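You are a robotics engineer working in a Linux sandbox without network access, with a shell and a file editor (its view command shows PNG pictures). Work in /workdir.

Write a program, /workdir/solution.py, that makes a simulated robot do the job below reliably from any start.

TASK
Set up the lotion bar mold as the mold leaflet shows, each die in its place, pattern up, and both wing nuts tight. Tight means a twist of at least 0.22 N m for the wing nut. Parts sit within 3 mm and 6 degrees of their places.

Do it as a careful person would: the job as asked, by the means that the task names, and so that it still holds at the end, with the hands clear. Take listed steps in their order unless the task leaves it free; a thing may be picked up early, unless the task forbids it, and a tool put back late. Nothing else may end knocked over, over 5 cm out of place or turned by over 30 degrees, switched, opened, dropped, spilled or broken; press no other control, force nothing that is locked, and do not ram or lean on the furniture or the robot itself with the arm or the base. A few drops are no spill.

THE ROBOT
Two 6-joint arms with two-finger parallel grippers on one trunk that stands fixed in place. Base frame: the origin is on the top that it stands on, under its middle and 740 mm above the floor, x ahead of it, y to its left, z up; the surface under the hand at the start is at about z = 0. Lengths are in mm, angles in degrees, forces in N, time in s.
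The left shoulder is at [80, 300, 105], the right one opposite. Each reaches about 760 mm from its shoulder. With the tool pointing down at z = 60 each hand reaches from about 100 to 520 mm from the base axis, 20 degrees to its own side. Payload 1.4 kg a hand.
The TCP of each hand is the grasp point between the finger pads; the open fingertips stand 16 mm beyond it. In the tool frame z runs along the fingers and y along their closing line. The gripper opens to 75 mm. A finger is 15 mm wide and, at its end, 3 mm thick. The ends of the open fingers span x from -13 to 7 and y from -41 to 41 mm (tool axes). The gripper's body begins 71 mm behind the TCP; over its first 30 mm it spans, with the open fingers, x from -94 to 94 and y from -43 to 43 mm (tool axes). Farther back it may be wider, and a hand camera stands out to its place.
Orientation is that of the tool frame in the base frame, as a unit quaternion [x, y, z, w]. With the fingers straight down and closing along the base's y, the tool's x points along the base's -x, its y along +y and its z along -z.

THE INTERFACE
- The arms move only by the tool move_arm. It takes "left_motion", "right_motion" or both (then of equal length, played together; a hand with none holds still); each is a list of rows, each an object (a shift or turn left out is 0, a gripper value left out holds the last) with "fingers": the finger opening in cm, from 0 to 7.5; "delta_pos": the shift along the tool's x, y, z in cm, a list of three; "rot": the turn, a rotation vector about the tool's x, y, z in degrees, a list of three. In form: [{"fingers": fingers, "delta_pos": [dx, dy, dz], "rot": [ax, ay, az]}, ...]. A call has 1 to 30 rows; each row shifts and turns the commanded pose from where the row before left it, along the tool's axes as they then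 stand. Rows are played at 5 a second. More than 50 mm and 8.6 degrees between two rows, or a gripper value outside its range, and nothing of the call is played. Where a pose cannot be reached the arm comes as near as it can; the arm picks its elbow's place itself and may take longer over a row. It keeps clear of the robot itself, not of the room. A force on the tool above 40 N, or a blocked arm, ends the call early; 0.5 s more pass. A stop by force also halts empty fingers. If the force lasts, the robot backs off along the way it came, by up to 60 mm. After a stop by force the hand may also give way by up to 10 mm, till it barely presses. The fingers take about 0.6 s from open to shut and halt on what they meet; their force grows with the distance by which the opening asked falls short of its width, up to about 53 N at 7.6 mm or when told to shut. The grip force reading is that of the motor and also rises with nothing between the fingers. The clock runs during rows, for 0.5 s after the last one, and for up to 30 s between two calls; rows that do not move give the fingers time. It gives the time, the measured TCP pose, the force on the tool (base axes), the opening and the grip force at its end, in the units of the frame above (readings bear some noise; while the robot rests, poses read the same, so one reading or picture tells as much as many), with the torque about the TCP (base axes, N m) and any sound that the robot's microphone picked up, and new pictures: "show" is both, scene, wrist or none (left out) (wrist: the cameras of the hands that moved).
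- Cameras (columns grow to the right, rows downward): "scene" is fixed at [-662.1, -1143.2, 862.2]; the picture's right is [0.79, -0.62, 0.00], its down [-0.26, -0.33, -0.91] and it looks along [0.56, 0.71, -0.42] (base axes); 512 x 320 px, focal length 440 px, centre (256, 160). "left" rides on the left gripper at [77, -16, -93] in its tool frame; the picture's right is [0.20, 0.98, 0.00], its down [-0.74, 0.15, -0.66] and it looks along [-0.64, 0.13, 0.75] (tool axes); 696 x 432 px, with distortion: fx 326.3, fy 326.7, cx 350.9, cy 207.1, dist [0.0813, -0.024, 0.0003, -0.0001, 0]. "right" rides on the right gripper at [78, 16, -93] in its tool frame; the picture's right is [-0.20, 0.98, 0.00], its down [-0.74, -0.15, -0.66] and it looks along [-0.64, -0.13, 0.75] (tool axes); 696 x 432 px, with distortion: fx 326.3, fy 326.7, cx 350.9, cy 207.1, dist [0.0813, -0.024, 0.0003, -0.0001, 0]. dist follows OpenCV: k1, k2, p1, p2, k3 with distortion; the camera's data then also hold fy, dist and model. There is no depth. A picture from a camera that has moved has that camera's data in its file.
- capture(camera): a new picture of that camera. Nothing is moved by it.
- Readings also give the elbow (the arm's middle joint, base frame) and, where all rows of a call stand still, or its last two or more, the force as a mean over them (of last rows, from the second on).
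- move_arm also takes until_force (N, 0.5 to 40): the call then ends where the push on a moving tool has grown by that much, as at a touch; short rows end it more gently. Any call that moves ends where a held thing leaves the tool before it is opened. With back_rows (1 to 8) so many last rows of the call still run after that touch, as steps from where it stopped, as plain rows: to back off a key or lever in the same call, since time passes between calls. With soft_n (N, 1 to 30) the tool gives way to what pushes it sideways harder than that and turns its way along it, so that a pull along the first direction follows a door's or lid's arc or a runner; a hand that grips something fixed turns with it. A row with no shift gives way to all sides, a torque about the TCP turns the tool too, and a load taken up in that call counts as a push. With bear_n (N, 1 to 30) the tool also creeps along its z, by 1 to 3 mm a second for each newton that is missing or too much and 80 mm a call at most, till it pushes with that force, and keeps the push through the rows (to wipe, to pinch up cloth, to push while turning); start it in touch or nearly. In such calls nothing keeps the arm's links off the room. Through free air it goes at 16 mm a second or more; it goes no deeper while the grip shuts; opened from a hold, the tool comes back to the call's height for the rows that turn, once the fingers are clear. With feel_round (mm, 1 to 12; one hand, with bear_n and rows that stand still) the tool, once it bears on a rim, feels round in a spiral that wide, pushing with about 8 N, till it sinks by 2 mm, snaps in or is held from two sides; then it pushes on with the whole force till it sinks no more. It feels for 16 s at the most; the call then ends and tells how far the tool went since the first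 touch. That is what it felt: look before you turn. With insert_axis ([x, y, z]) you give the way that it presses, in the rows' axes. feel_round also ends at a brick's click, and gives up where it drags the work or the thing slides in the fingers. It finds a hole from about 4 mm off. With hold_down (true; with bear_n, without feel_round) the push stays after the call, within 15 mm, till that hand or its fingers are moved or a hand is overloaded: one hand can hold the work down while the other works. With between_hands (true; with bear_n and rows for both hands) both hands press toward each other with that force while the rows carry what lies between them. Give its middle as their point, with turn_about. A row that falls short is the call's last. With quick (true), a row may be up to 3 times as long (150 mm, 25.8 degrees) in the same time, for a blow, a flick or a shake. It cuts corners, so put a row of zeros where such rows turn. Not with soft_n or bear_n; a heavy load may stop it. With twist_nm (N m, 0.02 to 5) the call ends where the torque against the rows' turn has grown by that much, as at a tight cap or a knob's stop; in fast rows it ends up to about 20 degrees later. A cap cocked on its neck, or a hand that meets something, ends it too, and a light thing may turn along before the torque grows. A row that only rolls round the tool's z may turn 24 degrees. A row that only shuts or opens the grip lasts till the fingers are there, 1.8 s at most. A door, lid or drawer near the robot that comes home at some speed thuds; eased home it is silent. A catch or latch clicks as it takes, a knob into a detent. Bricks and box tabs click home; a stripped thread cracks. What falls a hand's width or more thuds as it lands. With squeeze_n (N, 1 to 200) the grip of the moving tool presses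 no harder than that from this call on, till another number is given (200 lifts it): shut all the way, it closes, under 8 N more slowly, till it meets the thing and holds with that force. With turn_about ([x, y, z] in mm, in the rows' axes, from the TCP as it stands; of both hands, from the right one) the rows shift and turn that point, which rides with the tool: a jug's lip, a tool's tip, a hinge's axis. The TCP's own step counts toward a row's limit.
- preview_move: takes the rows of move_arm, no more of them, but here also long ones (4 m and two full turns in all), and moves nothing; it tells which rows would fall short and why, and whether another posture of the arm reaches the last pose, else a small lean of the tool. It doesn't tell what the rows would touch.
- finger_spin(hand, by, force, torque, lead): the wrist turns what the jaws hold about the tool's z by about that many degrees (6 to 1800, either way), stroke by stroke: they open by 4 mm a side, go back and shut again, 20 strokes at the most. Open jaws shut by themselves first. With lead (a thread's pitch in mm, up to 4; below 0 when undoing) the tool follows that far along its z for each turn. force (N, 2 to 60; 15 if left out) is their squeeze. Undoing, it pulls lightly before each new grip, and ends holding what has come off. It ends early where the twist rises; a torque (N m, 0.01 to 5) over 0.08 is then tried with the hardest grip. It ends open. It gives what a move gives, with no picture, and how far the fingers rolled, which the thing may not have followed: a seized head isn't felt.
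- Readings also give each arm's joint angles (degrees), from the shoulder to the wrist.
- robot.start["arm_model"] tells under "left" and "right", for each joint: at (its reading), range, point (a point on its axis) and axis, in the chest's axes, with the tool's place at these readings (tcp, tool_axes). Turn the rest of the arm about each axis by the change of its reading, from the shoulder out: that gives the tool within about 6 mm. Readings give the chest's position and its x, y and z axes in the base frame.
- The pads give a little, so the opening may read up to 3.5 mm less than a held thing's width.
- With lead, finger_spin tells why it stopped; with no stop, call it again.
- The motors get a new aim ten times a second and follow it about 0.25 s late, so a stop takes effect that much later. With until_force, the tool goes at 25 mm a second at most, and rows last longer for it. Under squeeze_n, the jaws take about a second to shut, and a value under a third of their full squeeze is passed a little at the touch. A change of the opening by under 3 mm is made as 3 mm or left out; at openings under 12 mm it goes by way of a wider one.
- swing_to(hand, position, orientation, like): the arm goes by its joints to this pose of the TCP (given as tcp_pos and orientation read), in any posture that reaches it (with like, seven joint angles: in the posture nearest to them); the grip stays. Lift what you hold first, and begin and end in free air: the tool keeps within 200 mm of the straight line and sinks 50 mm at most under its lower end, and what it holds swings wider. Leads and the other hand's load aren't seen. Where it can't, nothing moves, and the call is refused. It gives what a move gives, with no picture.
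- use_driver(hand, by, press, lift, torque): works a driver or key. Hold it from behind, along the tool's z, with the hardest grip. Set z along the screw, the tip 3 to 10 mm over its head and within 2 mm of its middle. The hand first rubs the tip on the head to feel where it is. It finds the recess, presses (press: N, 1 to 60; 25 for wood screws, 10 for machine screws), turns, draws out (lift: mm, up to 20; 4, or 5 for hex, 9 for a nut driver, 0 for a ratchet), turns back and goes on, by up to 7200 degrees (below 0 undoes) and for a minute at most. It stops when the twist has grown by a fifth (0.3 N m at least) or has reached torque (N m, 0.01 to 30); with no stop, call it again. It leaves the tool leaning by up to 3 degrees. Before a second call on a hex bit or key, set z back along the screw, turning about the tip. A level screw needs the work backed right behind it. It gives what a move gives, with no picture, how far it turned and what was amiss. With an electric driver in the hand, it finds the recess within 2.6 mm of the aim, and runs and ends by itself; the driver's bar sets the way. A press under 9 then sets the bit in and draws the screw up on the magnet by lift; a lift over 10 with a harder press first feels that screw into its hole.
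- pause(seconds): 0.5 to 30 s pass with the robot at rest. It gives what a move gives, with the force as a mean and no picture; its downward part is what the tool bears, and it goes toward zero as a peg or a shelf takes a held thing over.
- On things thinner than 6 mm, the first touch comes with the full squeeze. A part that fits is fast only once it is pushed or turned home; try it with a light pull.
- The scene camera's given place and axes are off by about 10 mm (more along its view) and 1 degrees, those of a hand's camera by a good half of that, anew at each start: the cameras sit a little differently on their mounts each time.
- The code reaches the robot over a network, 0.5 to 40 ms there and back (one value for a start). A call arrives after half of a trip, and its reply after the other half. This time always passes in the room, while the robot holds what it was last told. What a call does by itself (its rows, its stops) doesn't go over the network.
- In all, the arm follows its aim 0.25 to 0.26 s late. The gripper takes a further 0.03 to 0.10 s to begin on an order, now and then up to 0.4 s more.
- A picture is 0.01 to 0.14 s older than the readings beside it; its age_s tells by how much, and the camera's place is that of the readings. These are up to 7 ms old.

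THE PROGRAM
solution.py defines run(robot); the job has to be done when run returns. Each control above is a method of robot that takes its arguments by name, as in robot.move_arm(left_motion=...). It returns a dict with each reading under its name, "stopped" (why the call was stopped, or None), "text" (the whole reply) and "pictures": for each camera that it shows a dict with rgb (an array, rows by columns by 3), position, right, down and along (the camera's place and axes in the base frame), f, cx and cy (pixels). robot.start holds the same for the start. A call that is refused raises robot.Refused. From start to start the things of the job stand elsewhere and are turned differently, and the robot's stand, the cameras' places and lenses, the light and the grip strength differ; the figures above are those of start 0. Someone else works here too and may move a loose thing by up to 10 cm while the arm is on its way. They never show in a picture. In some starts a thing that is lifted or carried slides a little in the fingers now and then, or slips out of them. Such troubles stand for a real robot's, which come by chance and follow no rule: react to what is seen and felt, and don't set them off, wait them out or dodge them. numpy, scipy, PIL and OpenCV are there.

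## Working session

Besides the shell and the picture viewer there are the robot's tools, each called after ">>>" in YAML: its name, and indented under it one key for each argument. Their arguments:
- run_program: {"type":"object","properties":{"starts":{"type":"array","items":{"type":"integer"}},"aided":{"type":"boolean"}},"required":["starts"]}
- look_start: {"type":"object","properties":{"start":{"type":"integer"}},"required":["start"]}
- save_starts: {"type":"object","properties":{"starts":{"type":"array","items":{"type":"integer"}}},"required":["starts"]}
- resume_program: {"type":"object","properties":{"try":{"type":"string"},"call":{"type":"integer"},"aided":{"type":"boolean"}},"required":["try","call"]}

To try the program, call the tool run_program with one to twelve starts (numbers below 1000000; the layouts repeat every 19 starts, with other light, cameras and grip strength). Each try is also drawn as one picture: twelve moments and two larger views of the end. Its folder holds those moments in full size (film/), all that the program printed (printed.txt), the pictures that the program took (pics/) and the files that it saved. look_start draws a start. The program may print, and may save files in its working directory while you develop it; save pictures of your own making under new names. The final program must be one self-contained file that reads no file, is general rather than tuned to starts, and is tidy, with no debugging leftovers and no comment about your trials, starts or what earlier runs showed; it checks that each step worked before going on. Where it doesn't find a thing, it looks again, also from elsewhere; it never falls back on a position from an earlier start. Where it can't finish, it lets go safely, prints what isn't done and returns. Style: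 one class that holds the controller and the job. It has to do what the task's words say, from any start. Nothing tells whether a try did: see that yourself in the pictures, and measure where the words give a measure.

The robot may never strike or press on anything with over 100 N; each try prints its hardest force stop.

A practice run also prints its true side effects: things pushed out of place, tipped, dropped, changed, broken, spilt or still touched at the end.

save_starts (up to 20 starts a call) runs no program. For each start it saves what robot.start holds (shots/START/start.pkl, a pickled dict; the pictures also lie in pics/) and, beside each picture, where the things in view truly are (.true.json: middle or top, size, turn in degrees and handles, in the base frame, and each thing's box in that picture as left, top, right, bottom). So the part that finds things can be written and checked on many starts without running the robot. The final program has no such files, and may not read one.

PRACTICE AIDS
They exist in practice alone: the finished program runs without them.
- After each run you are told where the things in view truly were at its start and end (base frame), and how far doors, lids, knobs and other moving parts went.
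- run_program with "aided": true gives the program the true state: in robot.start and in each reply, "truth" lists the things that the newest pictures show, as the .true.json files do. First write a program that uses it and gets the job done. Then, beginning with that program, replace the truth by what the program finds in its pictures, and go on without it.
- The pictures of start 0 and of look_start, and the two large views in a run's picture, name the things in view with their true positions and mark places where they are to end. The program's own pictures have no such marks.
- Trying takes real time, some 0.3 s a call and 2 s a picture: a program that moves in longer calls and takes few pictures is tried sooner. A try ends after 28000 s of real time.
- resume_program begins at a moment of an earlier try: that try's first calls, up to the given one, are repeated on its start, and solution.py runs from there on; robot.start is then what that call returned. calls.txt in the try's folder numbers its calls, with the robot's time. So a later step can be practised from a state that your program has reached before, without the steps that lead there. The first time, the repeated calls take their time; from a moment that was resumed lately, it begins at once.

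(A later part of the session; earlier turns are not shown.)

View /workdir/g1.png

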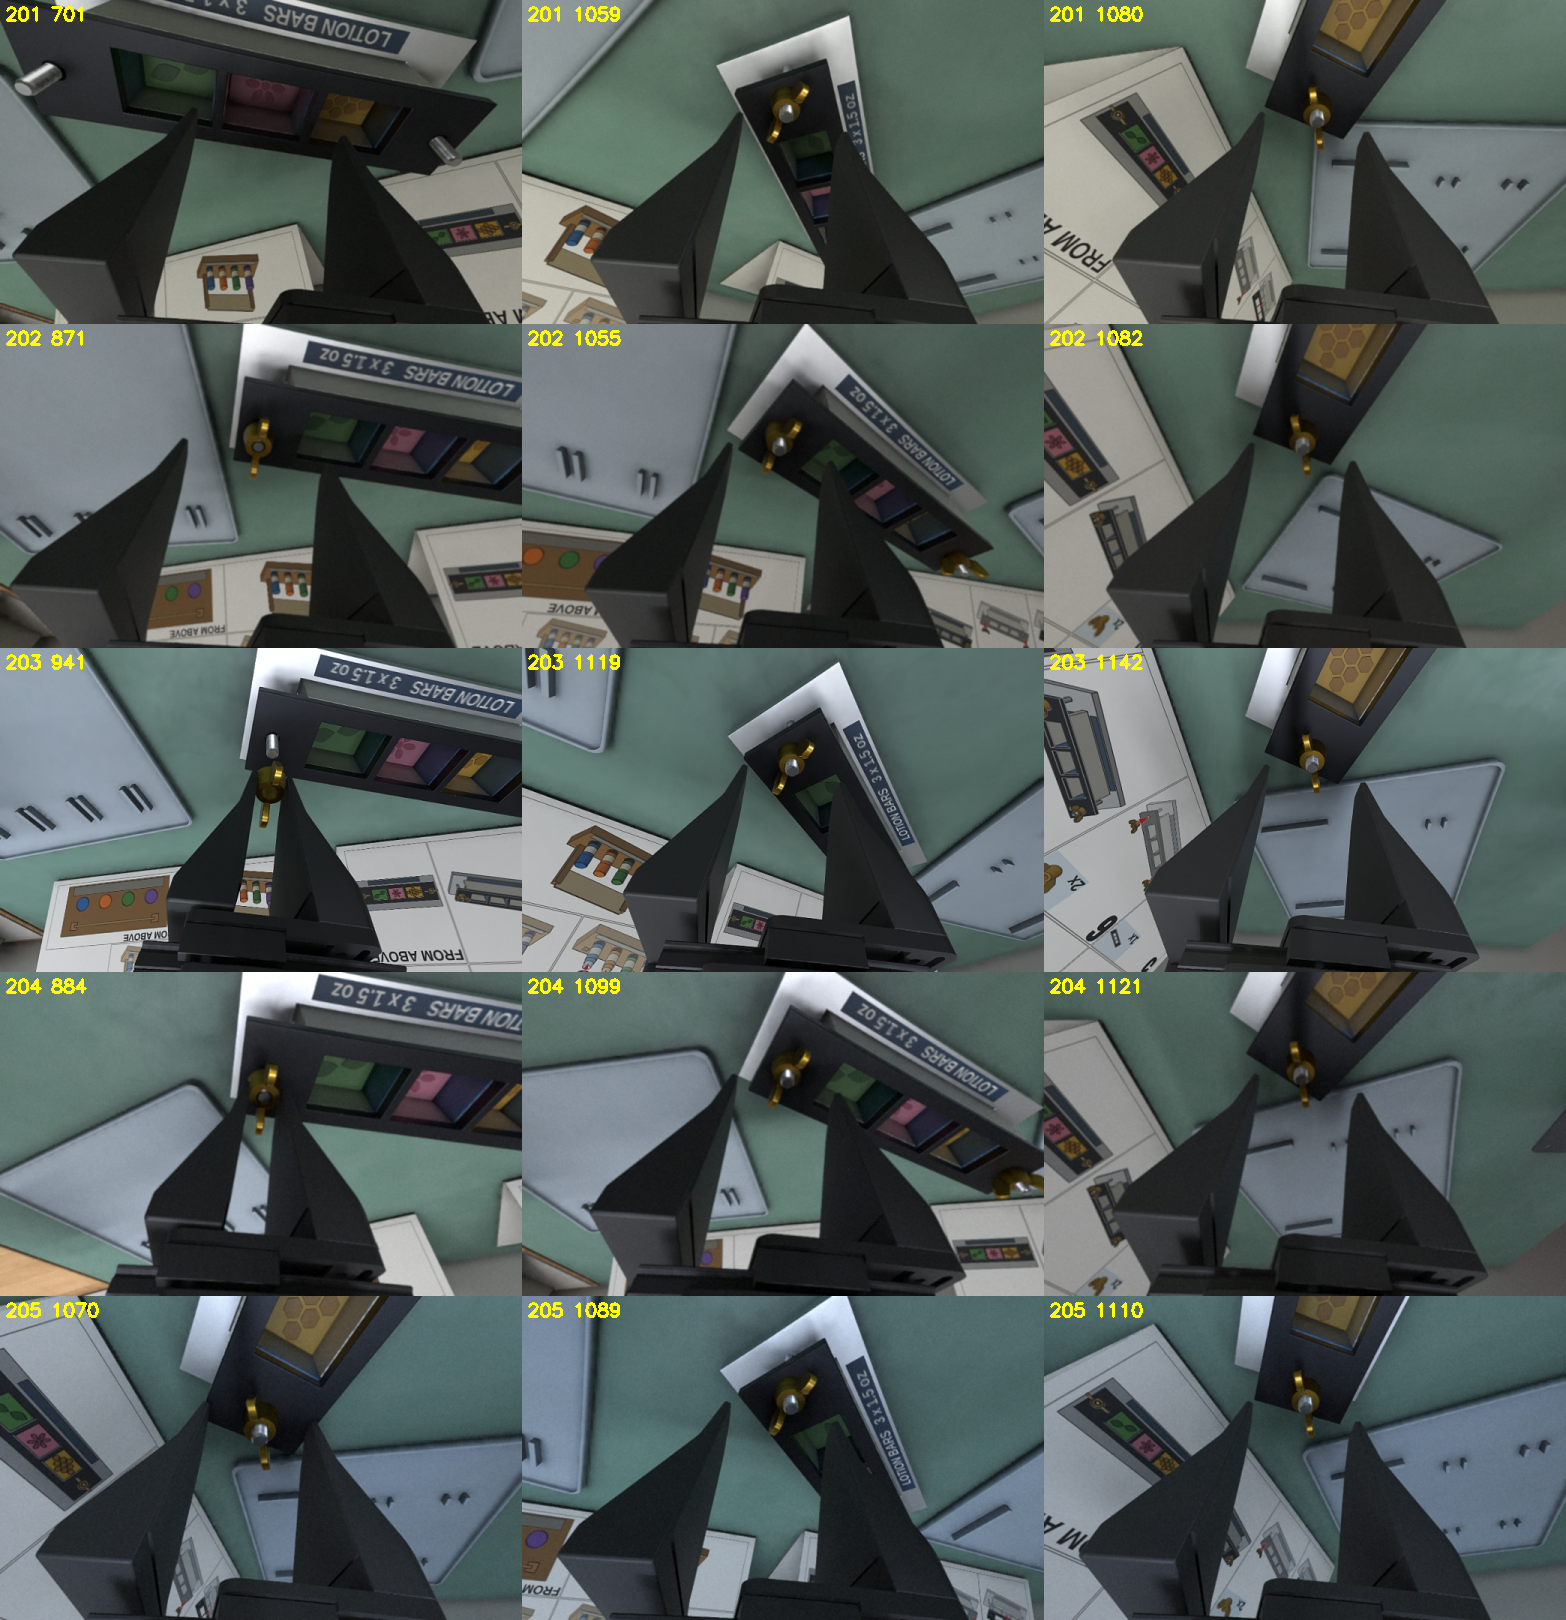

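View /workdir/g2.png

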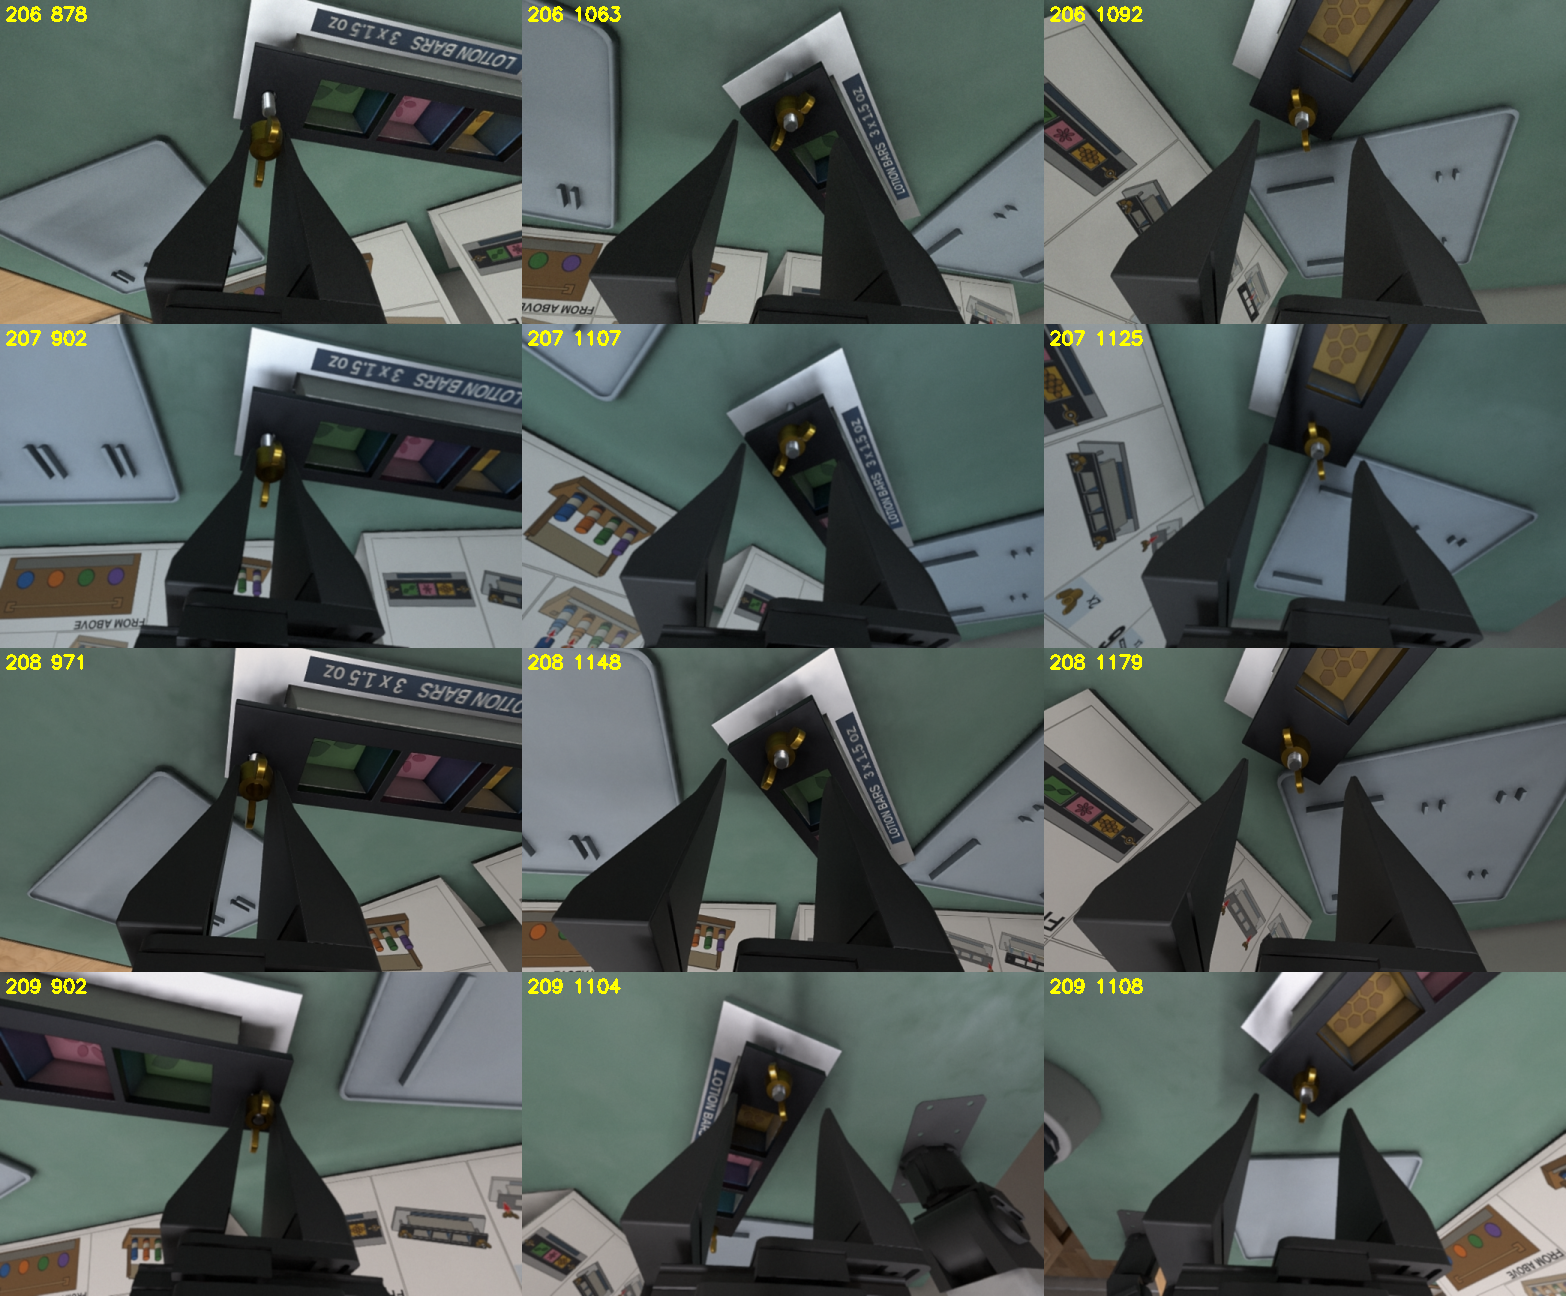

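View /workdir/g3.png

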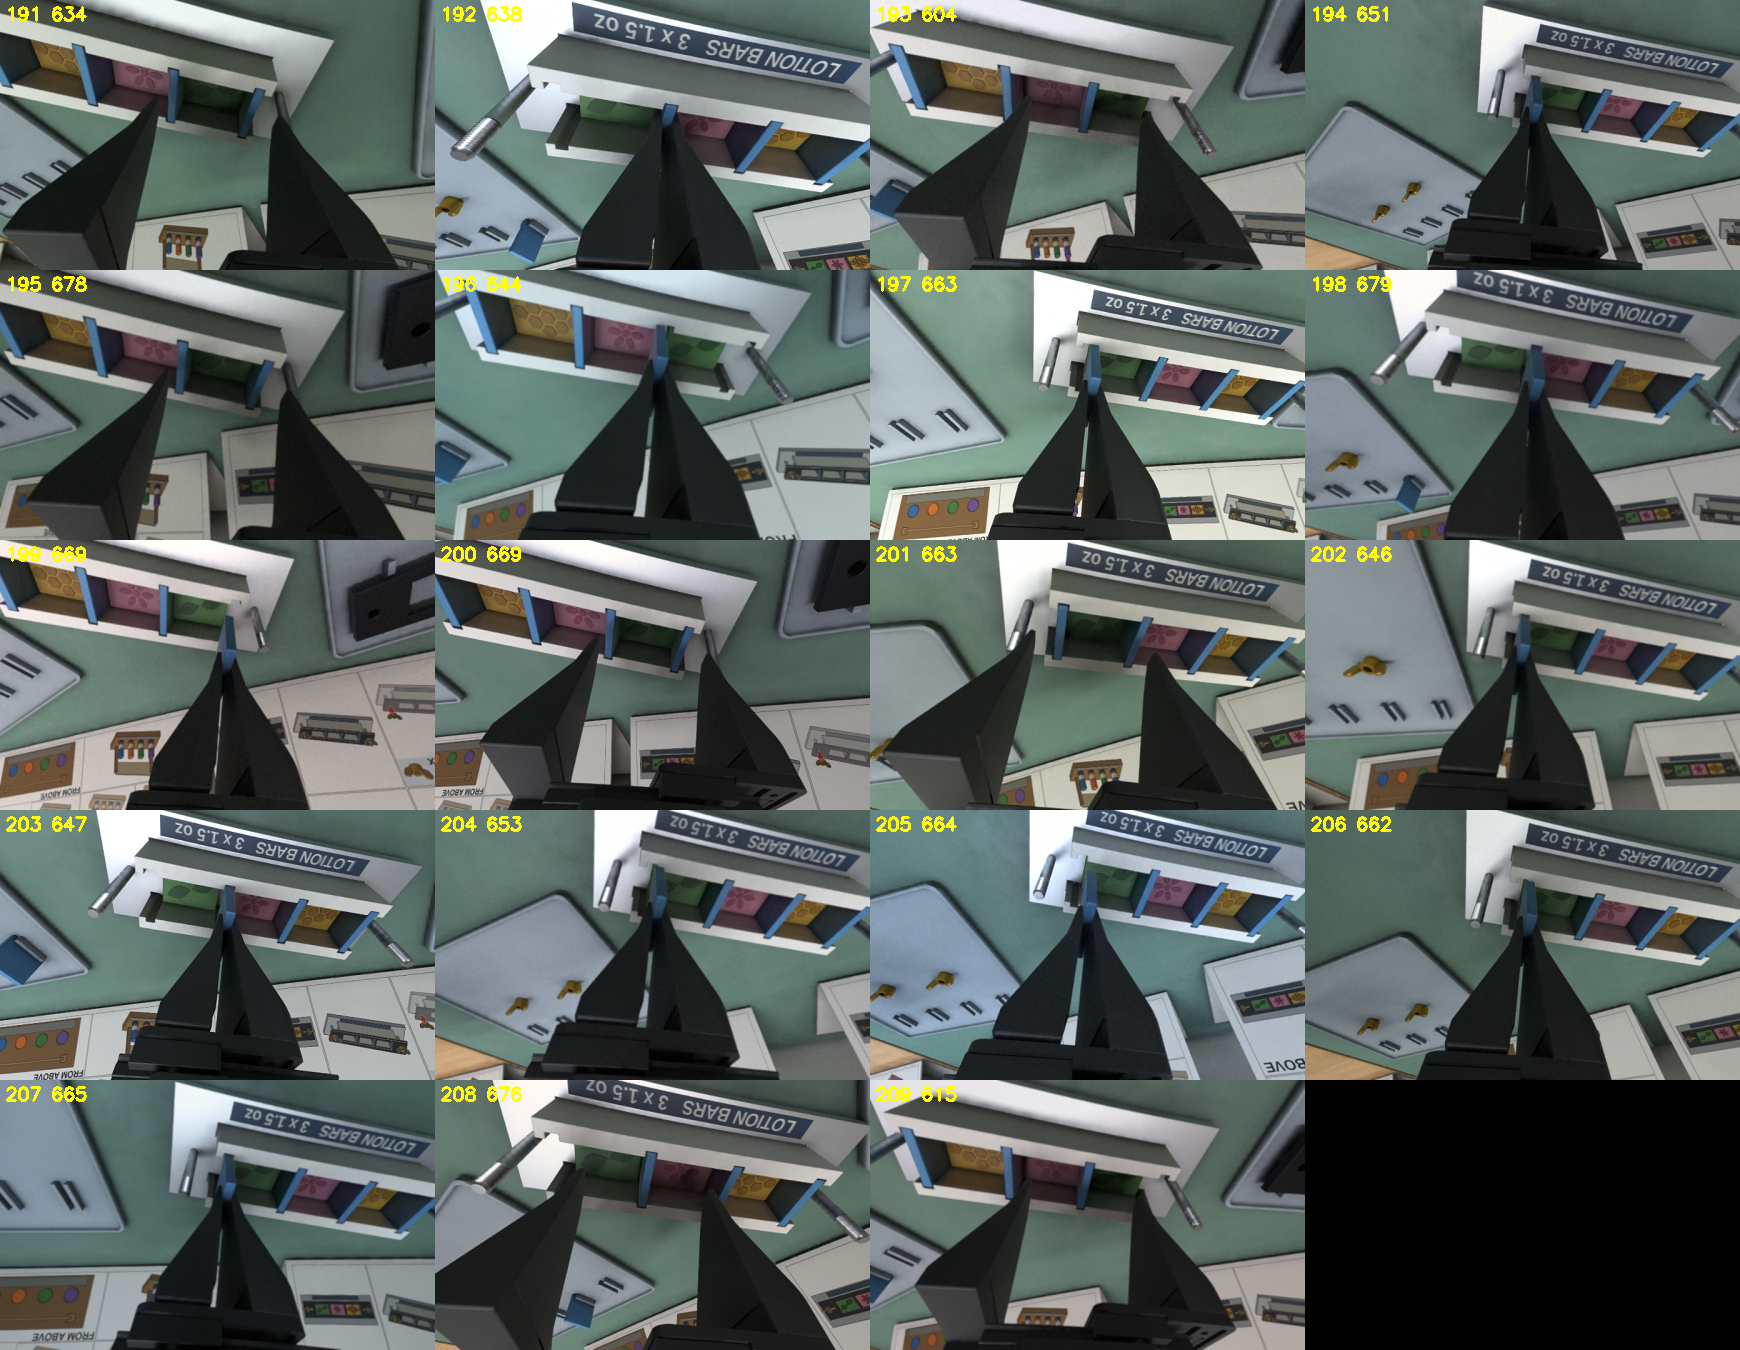

